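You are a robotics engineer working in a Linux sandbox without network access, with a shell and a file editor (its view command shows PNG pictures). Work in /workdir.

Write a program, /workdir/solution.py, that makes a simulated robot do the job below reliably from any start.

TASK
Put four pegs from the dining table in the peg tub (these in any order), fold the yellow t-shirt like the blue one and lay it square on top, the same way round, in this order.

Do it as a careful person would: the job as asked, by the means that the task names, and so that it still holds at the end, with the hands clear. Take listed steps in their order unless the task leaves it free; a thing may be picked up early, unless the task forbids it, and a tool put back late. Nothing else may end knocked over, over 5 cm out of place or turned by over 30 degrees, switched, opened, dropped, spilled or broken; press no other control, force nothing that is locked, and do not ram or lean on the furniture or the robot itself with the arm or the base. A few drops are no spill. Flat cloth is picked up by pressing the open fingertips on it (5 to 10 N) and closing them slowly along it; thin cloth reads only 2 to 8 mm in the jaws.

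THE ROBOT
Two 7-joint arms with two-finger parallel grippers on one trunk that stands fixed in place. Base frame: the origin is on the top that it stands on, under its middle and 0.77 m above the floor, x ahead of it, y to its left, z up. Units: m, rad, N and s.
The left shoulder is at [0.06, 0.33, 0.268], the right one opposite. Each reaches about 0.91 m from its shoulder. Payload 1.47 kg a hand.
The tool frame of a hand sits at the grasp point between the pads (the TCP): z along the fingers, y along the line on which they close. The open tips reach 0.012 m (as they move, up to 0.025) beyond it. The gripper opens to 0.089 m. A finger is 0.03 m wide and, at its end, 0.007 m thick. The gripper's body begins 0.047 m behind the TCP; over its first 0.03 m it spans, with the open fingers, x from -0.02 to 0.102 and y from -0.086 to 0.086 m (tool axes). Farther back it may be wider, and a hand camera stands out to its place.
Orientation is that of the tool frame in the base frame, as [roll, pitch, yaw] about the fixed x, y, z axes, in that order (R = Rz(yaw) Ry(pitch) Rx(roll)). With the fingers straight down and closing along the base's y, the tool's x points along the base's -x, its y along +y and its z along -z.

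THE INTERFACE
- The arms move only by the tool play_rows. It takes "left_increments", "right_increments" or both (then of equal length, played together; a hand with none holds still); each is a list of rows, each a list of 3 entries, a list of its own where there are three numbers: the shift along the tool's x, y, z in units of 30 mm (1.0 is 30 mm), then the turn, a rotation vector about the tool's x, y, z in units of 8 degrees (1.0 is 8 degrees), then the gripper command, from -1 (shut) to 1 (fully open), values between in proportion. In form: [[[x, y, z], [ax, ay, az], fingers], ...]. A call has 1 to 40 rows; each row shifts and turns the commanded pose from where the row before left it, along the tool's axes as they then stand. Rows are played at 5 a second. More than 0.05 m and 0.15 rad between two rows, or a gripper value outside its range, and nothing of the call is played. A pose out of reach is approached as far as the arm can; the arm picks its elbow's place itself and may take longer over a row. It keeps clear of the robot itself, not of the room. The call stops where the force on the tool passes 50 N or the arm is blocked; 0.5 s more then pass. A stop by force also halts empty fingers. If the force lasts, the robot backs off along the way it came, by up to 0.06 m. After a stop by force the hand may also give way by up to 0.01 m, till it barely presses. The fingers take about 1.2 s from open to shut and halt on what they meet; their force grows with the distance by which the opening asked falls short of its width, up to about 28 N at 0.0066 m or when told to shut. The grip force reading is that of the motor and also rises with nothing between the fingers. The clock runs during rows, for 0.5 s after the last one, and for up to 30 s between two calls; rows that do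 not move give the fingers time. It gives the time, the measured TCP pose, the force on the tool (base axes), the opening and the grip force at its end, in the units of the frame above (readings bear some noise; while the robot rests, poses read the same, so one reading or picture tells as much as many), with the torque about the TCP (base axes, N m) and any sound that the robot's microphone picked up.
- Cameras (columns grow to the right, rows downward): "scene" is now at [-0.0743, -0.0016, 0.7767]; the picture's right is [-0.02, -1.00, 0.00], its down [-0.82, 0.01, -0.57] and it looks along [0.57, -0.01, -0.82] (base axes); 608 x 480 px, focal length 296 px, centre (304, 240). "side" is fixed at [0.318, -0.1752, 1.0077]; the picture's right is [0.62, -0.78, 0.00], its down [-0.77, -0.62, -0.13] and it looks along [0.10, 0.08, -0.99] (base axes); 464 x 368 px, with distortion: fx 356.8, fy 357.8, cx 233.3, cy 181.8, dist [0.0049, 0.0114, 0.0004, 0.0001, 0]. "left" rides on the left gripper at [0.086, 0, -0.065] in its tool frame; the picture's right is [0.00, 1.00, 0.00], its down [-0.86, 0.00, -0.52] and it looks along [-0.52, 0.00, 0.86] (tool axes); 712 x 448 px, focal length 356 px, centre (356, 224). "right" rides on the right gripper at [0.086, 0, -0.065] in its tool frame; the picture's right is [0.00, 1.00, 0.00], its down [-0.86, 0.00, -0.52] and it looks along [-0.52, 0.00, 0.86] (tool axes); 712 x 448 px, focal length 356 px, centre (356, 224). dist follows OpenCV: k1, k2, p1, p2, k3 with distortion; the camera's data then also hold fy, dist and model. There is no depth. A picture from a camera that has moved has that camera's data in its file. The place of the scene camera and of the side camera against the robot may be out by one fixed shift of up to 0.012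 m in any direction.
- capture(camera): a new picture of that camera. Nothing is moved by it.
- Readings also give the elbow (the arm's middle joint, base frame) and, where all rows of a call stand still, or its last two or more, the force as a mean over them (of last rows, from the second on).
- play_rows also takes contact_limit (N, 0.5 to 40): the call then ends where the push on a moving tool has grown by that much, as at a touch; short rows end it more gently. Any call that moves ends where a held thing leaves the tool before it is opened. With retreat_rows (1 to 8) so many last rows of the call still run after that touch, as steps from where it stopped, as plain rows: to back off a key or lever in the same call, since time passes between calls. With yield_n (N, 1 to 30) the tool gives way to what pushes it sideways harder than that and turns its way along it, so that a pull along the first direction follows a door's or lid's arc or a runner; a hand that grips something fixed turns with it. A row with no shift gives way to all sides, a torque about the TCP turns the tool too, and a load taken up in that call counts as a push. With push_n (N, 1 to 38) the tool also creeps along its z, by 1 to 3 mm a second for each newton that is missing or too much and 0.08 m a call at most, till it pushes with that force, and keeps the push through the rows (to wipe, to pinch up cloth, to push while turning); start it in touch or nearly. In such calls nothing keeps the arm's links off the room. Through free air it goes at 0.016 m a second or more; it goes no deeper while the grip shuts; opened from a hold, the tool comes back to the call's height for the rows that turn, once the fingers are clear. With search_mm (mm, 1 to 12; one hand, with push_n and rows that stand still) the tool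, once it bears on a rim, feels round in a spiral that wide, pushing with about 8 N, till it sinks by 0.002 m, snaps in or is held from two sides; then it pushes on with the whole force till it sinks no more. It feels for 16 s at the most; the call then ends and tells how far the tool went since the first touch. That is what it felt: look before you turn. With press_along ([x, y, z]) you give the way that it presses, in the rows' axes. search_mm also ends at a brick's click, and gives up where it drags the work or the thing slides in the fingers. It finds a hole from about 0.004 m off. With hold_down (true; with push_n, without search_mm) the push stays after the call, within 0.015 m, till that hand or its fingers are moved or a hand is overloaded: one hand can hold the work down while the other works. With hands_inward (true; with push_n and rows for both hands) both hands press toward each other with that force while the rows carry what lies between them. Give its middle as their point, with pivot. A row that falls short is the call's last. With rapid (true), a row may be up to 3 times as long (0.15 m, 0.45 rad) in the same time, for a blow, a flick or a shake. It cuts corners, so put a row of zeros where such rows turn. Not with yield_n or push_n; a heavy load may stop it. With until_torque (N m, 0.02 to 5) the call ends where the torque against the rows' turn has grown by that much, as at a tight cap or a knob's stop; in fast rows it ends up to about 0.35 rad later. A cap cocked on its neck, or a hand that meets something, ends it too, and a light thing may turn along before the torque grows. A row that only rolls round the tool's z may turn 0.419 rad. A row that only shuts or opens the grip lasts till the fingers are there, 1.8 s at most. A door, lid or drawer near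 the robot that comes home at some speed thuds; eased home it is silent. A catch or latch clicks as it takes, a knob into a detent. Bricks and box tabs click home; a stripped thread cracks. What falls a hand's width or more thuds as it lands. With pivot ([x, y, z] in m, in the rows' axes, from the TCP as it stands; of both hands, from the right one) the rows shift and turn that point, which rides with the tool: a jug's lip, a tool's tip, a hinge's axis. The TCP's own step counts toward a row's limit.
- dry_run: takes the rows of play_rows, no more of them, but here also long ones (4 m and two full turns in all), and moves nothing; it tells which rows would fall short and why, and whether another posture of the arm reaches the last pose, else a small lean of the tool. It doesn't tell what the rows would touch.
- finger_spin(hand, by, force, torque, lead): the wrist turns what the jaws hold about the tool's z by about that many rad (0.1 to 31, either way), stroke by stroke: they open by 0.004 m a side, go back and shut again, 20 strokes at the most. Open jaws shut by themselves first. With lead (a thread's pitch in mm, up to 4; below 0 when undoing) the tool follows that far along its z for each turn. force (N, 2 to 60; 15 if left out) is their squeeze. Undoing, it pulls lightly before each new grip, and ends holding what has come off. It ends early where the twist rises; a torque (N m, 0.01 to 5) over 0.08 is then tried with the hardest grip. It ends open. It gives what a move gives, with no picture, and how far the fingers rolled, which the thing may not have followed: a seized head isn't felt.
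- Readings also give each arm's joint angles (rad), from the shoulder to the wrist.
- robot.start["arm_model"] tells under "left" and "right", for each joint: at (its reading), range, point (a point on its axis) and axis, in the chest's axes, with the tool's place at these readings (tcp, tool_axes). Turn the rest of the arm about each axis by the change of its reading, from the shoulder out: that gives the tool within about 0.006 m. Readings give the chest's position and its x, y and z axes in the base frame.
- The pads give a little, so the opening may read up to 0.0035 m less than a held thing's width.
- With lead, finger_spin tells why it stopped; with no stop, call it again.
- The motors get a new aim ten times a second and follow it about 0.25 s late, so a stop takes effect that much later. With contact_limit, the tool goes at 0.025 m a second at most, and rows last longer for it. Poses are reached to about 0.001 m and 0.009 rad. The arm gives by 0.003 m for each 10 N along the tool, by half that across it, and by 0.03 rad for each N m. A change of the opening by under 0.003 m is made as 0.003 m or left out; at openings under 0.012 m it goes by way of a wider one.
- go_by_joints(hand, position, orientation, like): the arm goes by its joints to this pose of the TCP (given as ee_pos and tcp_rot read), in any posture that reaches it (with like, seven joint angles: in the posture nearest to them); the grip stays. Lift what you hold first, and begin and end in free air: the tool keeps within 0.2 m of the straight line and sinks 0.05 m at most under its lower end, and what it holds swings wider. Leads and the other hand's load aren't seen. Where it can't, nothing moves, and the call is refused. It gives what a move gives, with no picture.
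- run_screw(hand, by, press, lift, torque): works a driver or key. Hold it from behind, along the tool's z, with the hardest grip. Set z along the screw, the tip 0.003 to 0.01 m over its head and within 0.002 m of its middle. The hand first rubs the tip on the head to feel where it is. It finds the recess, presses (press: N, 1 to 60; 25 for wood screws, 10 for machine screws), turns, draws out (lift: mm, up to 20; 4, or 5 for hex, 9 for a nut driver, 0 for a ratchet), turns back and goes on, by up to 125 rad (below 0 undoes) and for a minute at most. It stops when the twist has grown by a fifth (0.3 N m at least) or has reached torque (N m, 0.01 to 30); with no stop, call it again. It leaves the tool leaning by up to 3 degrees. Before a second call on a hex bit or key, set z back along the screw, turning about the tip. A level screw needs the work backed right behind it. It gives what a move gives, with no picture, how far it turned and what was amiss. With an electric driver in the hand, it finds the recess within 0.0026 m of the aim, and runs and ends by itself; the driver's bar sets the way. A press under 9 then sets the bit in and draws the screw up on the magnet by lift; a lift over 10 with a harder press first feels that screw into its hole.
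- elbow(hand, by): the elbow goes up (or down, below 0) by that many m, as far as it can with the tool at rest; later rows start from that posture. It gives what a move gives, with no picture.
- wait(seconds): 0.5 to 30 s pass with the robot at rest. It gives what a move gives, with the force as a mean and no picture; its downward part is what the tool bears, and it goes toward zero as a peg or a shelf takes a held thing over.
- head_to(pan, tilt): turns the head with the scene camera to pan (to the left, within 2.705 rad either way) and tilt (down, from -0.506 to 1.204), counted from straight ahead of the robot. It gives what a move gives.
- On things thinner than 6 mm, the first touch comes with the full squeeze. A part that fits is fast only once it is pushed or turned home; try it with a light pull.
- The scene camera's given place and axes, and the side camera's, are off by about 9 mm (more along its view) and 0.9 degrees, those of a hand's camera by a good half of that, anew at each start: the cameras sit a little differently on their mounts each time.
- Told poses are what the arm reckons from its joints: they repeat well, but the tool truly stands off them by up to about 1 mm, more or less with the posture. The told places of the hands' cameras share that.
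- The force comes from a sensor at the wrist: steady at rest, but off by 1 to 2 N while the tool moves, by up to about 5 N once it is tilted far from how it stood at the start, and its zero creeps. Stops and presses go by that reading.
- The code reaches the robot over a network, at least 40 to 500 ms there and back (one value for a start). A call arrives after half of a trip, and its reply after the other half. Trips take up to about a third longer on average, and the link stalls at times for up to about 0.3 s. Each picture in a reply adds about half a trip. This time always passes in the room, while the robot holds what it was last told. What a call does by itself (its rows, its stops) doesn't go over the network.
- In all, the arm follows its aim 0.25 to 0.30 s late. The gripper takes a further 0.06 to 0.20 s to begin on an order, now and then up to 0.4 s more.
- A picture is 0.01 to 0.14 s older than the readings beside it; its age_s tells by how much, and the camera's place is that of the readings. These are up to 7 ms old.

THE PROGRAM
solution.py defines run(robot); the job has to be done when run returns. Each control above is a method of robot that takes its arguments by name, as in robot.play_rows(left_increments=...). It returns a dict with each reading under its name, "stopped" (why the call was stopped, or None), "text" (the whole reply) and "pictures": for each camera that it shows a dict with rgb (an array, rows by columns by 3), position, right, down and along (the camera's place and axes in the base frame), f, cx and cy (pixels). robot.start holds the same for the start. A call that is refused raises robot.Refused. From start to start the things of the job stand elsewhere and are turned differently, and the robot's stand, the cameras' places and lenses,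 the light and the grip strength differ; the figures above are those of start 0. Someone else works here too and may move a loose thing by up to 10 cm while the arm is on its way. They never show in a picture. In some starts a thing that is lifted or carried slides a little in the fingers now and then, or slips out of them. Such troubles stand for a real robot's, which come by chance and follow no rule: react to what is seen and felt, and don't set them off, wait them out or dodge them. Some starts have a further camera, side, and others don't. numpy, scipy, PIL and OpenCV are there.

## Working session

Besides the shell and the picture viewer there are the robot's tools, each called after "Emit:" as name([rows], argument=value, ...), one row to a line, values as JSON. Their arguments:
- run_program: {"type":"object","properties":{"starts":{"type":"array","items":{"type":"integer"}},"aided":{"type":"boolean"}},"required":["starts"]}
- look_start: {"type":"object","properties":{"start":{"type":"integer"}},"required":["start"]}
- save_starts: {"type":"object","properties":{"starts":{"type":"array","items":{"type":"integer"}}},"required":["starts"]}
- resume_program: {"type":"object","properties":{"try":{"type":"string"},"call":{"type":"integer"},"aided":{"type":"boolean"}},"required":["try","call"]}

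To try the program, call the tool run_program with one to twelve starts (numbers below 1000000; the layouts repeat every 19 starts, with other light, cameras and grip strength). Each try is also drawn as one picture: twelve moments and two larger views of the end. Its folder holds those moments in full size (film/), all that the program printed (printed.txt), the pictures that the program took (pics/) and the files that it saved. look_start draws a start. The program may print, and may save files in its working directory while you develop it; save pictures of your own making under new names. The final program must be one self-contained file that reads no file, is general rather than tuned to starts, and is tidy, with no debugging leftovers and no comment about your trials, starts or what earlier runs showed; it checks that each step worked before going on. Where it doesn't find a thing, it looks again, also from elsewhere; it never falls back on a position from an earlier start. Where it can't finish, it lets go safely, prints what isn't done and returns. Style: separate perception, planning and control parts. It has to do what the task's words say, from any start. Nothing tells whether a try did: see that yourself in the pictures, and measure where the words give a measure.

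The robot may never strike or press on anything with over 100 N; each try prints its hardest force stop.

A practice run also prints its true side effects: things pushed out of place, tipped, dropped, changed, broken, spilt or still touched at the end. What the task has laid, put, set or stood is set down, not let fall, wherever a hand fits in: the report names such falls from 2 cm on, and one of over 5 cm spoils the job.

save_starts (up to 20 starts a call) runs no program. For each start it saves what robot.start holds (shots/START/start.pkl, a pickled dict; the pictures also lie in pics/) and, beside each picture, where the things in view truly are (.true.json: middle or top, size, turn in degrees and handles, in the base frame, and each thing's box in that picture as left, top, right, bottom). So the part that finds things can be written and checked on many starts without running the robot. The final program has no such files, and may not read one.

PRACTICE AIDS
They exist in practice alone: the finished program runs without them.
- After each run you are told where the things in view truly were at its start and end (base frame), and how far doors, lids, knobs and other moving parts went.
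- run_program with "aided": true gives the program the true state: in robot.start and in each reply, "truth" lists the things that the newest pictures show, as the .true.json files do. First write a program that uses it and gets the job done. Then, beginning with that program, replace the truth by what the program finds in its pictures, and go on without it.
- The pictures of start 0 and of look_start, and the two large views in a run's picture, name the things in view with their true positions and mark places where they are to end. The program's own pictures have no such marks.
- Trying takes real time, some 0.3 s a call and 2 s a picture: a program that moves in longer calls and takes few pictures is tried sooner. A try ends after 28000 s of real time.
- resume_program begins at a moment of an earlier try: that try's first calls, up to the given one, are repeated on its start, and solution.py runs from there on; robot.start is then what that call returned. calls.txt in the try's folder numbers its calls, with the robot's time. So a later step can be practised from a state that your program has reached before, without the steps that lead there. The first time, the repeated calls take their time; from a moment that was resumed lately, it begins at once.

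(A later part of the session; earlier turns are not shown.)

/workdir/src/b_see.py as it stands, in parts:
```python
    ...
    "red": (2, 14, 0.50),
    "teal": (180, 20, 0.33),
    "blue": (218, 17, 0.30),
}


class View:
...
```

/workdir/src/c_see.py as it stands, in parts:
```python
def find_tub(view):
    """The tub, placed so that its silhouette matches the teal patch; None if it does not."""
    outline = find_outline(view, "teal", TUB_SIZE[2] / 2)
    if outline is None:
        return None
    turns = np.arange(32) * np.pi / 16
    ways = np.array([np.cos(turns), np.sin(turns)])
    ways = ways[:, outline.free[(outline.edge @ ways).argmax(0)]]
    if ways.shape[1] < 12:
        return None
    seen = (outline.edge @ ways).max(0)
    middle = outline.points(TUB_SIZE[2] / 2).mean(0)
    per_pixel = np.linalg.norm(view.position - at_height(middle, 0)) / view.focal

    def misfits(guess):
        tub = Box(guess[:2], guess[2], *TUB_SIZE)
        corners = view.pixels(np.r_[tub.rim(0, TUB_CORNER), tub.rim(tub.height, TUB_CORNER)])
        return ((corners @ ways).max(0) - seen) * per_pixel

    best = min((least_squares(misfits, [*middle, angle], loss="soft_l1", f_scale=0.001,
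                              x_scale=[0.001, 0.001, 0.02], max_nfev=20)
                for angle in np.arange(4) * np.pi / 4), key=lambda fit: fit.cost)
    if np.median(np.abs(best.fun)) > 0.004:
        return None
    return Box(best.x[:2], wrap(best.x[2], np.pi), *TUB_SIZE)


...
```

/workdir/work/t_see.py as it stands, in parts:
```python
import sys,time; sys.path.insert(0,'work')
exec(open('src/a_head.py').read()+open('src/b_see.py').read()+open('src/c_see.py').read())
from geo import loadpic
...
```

View /workdir/work/m1.png

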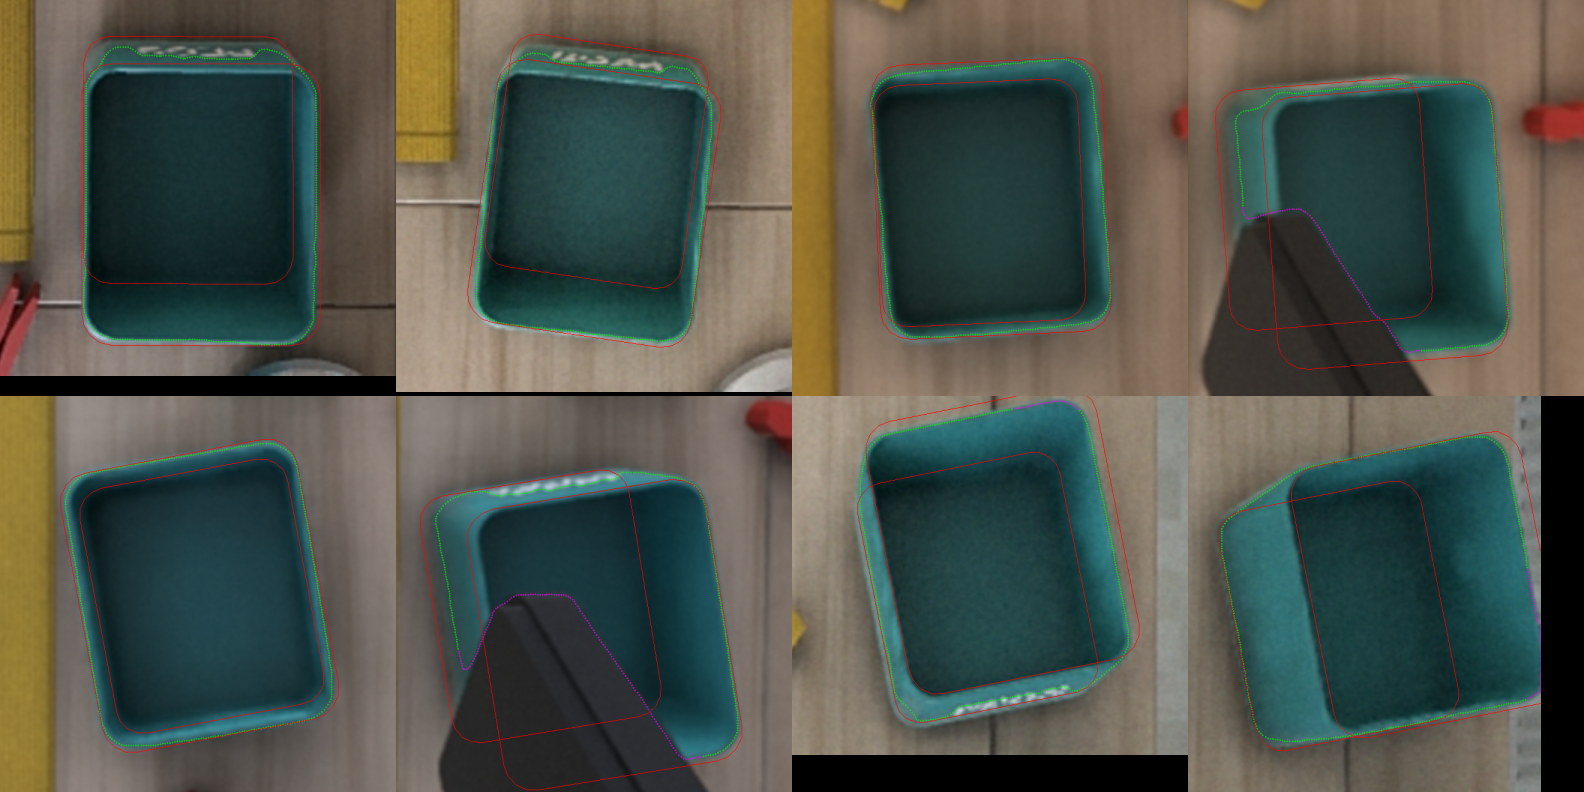

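```bash
cd /workdir && python3 - <<'E'
s=open('src/b_see.py').read()
s=s.replace('"teal": (180, 20, 0.33)','"teal": (172, 30, 0.20)')
open('src/b_see.py','w').write(s)
s=open('src/c_see.py').read()
s=s.replace("return ((corners @ ways).max(0) - seen) * per_pixel","return ((corners @ ways).max(0) - seen - BLUR_PIXELS) * per_pixel").replace('f_scale=0.001,\n                              x_scale=[0.001, 0.001, 0.02]','f_scale=0.003,\n                              x_scale=[0.001, 0.001, 0.02]').replace("np.abs(best.fun)) > 0.004","np.abs(best.fun)) > 0.005")
open('src/c_see.py','w').write(s)
s=open('src/b_see.py').read()
s=s.replace('''    "blue": (218, 17, 0.30),
}
''','''    "blue": (218, 17, 0.30),
}
BLUR_PIXELS = 1.5
''')
open('src/b_see.py','w').write(s)
E
python3 work/t_see.py 2>&1 | sed 's/np.float64//g; s/array//g' | cut -c1-300
```

```text
1 shirt Box(centre=([ 0.3984, -0.0199,  0.    ]), angle=(-0.0002522748563098388), length=(0.4462536897971754), width=(0.32780296687304744), height=0.0) hem err [-0.0007  0.0007] [0.1107 0.2571] [ 0.1101 -0.2578] 0.02
   track [-0. -0.] 1.7609470202822066e-05 0.9814814814814815
   tub ([0.1, -0.6], (-1.3)) 0.1   tub None 0.0   tub None 0.01   tub None 0.01   tub None 0.0   tub None 0.0   tub None 0.0
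   pile 5 Box(centre=([0.2917, 0.2866, 0.    ]), angle=(0.06453027473567641), length=(0.22080883379628752), width=(0.17825531323108706), height=(0.036500000000000005)) err [0.2917 0.2866] 3.697312393173942 90 0.009294007575729138
   pegs [(11.0, -5.2, 0, 0.054), (-1.0, -0.3, 1, 0.07), (-1.4, 0.8, 0, 0.072), (-0.8, 0.6, 1, 0.073)] 0.1
   pegs [(12.0, -3.3, -2, 0.049), (-1.5, 2.3, -1, 0.076), (-2.1, 2.5, 1, 0.071), (-2.0, 2.0, 0, 0.077)] 0.06
   pegs [(15.6, -4.9, -4, 0.043), (-1.2, 2.4, -1, 0.076), (-1.8, 3.1, 1, 0.071), (-2.0, 2.2, 0, 0.077)] 0.06
   pegs [(3.3, -10.2, -1, 0.067), (0.9, -11.7, 3, 0.074), (0.3, -11.3, -3, 0.073), (2.3, -15.1, 4, 0.073)] 0.07
4 shirt Box(centre=([0.449 , 0.0301, 0.    ]), angle=(-0.004778973567265612), length=(0.44747860068519474), width=(0.3293103921221483), height=0.0) hem err [-0.0007  0.0017] [0.1111 0.2577] [ 0.1105 -0.2581] 0.02
   track [0.0001 0.0002] -0.002581248236765323 0.9895068205666316
   tub ([1.1, -0.2], (-0.8)) 0.07   tub None 0.0   tub None 0.0   tub None 0.0   tub None 0.0   tub None 0.0   tub None 0.0
   pile 5 Box(centre=([0.3491, 0.3455, 0.    ]), angle=(0.05882363658146028), length=(0.22142886555776106), width=(0.1789490648708476), height=(0.0345)) err [-0.0019  0.0025] 3.370346111729032 3.0 0.010274926557787029
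   pegs [(0.1, 0.5, 0, 0.07), (-0.3, -0.6, 0, 0.071), (-1.7, -1.7, 0, 0.072)] 0.05
   pegs [(0.0, 3.6, 1, 0.079), (-1.5, 2.1, 0, 0.078), (-2.5, 2.3, 0, 0.078)] 0.05
   pegs [(-0.4, 4.4, 0, 0.077), (-2.0, 2.8, 0, 0.077), (-4.0, 2.0, 0, 0.078)] 0.05
   pegs [(-2.4, 8.6, 1, 0.064), (-9.8, 20.1, 2, 0.068), (-12.3, 20.5, 3, 0.071), (-17.6, 20.7, 1, 0.07)] 0.05
7 shirt Box(centre=([ 0.4979, -0.0195,  0.    ]), angle=(0.003957500848560485), length=(0.44888054702038865), width=(0.33014437702769084), height=0.0) hem err [-0.0021 -0.0009] [0.1117 0.2584] [ 0.1108 -0.2592] 0.03
   track [ 0.0001 -0.0003] 0.002998463345021399 1.0
   tub ([-1.3, 0.5], (-0.1)) 0.05   tub None 0.0   tub ([-0.7, 0.7], (-0.7)) 0.08   tub ([-1.0, -3.7], (0.2)) 0.05   tub None 0.0   tub ([-0.9, 1.4], (-0.8)) 0.09   tub ([-1.0, -3.4], (-0.5)) 0.09
   pile 5 Box(centre=([0.4072, 0.2808, 0.    ]), angle=(0.0565515982958007), length=(0.21908788135945167), width=(0.1771279027702018), height=(0.038500000000000006)) err [-0.0028 -0.0002] 3.240167907068599 2.0 0.011139405271850769
   pegs [(-0.0, -0.6, 1, 0.069), (-0.3, 1.1, 0, 0.073), (-0.3, 2.0, 1, 0.074), (-10.6, -2.6, 2, 0.053)] 0.08
   pegs [(5.4, -0.5, -5, 0.071), (0.6, 2.9, -1, 0.079), (-0.1, 2.6, -2, 0.076), (-1.2, 2.7, -1, 0.07)] 0.06
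   pegs [(2.9, 0.1, -3, 0.07), (1.2, 2.7, -2, 0.079), (0.8, 3.2, -2, 0.077), (0.0, 3.2, -1, 0.07)] 0.06
   pegs [(15.3, -1.1, 2, 0.069), (16.2, -1.9, 2, 0.072), (20.2, -4.2, 3, 0.075), (18.5, -2.7, -4, 0.073)] 0.07
15 shirt Box(centre=([0.4968, 0.0316, 0.    ]), angle=(0.0020785304753510848), length=(0.4464281493294071), width=(0.3283021198740903), height=0.0) hem err [-0.0024  0.0017] [0.1117 0.2565] [ 0.1114 -0.2568] 0.02
   track [ 0.     -0.0001] 0.0026333960753230808 1.0
   tub ([-0.6, 1.2], (0.2)) 0.06   tub None 0.0   tub ([-0.5, 3.1], (0.0)) 0.1   tub ([-1.0, 0.1], (1.4)) 0.07   tub None 0.0   tub ([-0.8, 2.6], (0.1)) 0.09   tub ([-0.6, -0.9], (1.1)) 0.07
   pile 5 Box(centre=([0.3891, 0.3277, 0.    ]), angle=(0.034068489262613966), length=(0.2214512214441211), width=(0.1791128237957663), height=(0.036500000000000005)) err [0.3891 0.3277] 1.9519806491345424 90 0.011264625854426155
   pegs [(-0.5, 1.0, 0, 0.067), (-1.1, 2.2, 1, 0.068), (-0.7, 2.1, 1, 0.068)] 0.06
   pegs [(-0.9, 5.2, 2, 0.076), (-0.6, 4.4, 1, 0.075), (-2.2, 5.7, -3, 0.076)] 0.07
   pegs [(-1.0, 4.5, 3, 0.075), (-0.8, 3.1, 1, 0.074), (-1.8, 4.6, -3, 0.075)] 0.06
   pegs [(17.6, -5.6, -3, 0.064), (15.6, -5.9, 0, 0.061), (16.9, -6.6, 1, 0.063), (22.1, -8.4, -1, 0.059)] 0.07
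16 shirt Box(centre=([0.449 , 0.0295, 0.    ]), angle=(-0.0012862085072045653), length=(0.4495965350952624), width=(0.3296026939591077), height=0.0) hem err [-0.0013 -0.0007] [0.1124 0.2588] [ 0.1116 -0.2584] 0.02
   track [ 0.0003 -0.0001] 0.0003757613177783312 1.0
   tub ([0.2, 1.1], (0.8)) 0.06   tub None 0.0   tub ([-0.0, -1.5], (1.3)) 0.1   tub ([1.0, -4.8], (-0.1)) 0.1   tub None 0.0   tub ([-0.2, -0.8], (0.2)) 0.07   tub ([0.3, -2.4], (-0.3)) 0.11
   pile 5 Box(centre=([0.3673, 0.3554, 0.    ]), angle=(0.010447987727518981), length=(0.2214291069521549), width=(0.17923883226304438), height=(0.036500000000000005)) err [0.3673 0.3554] 0.5986256011913176 90 0.010566845176614867
   pegs [(1.0, 1.8, 0, 0.068), (0.4, 1.5, 0, 0.069), (-0.1, 2.1, 0, 0.069), (-0.8, 1.6, 0, 0.069)] 0.09
   pegs [(3.5, -13.5, -9, 0.047), (1.1, 0.9, -2, 0.078), (0.3, 0.8, -1, 0.073), (0.3, 1.4, 1, 0.078)] 0.08
   pegs [(2.5, -7.2, -4, 0.057), (0.5, 1.5, -1, 0.077), (-0.2, 0.9, -1, 0.074), (-0.1, 2.1, 1, 0.078)] 0.08
   pegs [(-18.9, 12.2, 0, 0.069), (-20.0, 11.2, 1, 0.068), (-20.6, 11.7, 2, 0.069), (-21.9, 11.7, -2, 0.066)] 0.07
18 shirt Box(centre=([ 0.4976, -0.0196,  0.    ]), angle=(0.0023658952353204418), length=(0.4490457407062379), width=(0.3301177736127306), height=0.0) hem err [-0.0025 -0.0006] [0.1116 0.2582] [ 0.1109 -0.2589] 0.02
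   track [-0.0002 -0.0001] 0.0027740371930156742 0.9874869655891554
   tub ([-0.4, 0.3], (0.4)) 0.07   tub None 0.0   tub None 0.0   tub None 0.11   tub None 0.0   tub None 0.0   tub None 0.0
   pile 5 Box(centre=([0.3887, 0.2762, 0.    ]), angle=(0.03856457255772172), length=(0.21965490561573336), width=(0.17827414407009656), height=(0.036500000000000005)) err [-0.0043  0.0012] 2.209587246283489 1.0 0.010265862803161024
   pegs [(-1.0, 0.6, 1, 0.072), (-1.2, 0.5, 0, 0.069), (-1.3, 0.4, 1, 0.076), (-28.0, -3.6, -1, 0.026)] 0.07
   pegs [(-1.1, 1.8, 0, 0.081), (-1.2, 1.8, 2, 0.075), (-1.2, 1.7, -2, 0.077), (-1.6, 1.3, -2, 0.074)] 0.08
   pegs [(-1.0, 1.1, 0, 0.08), (-0.5, 1.0, 2, 0.074), (-0.9, 0.9, -2, 0.075), (-1.1, 0.7, -2, 0.073)] 0.08
   pegs [(6.4, -3.8, 3, 0.074), (8.4, -5.5, -4, 0.07), (13.3, -9.2, -1, 0.069), (10.1, -8.2, -5, 0.079)] 0.07
```

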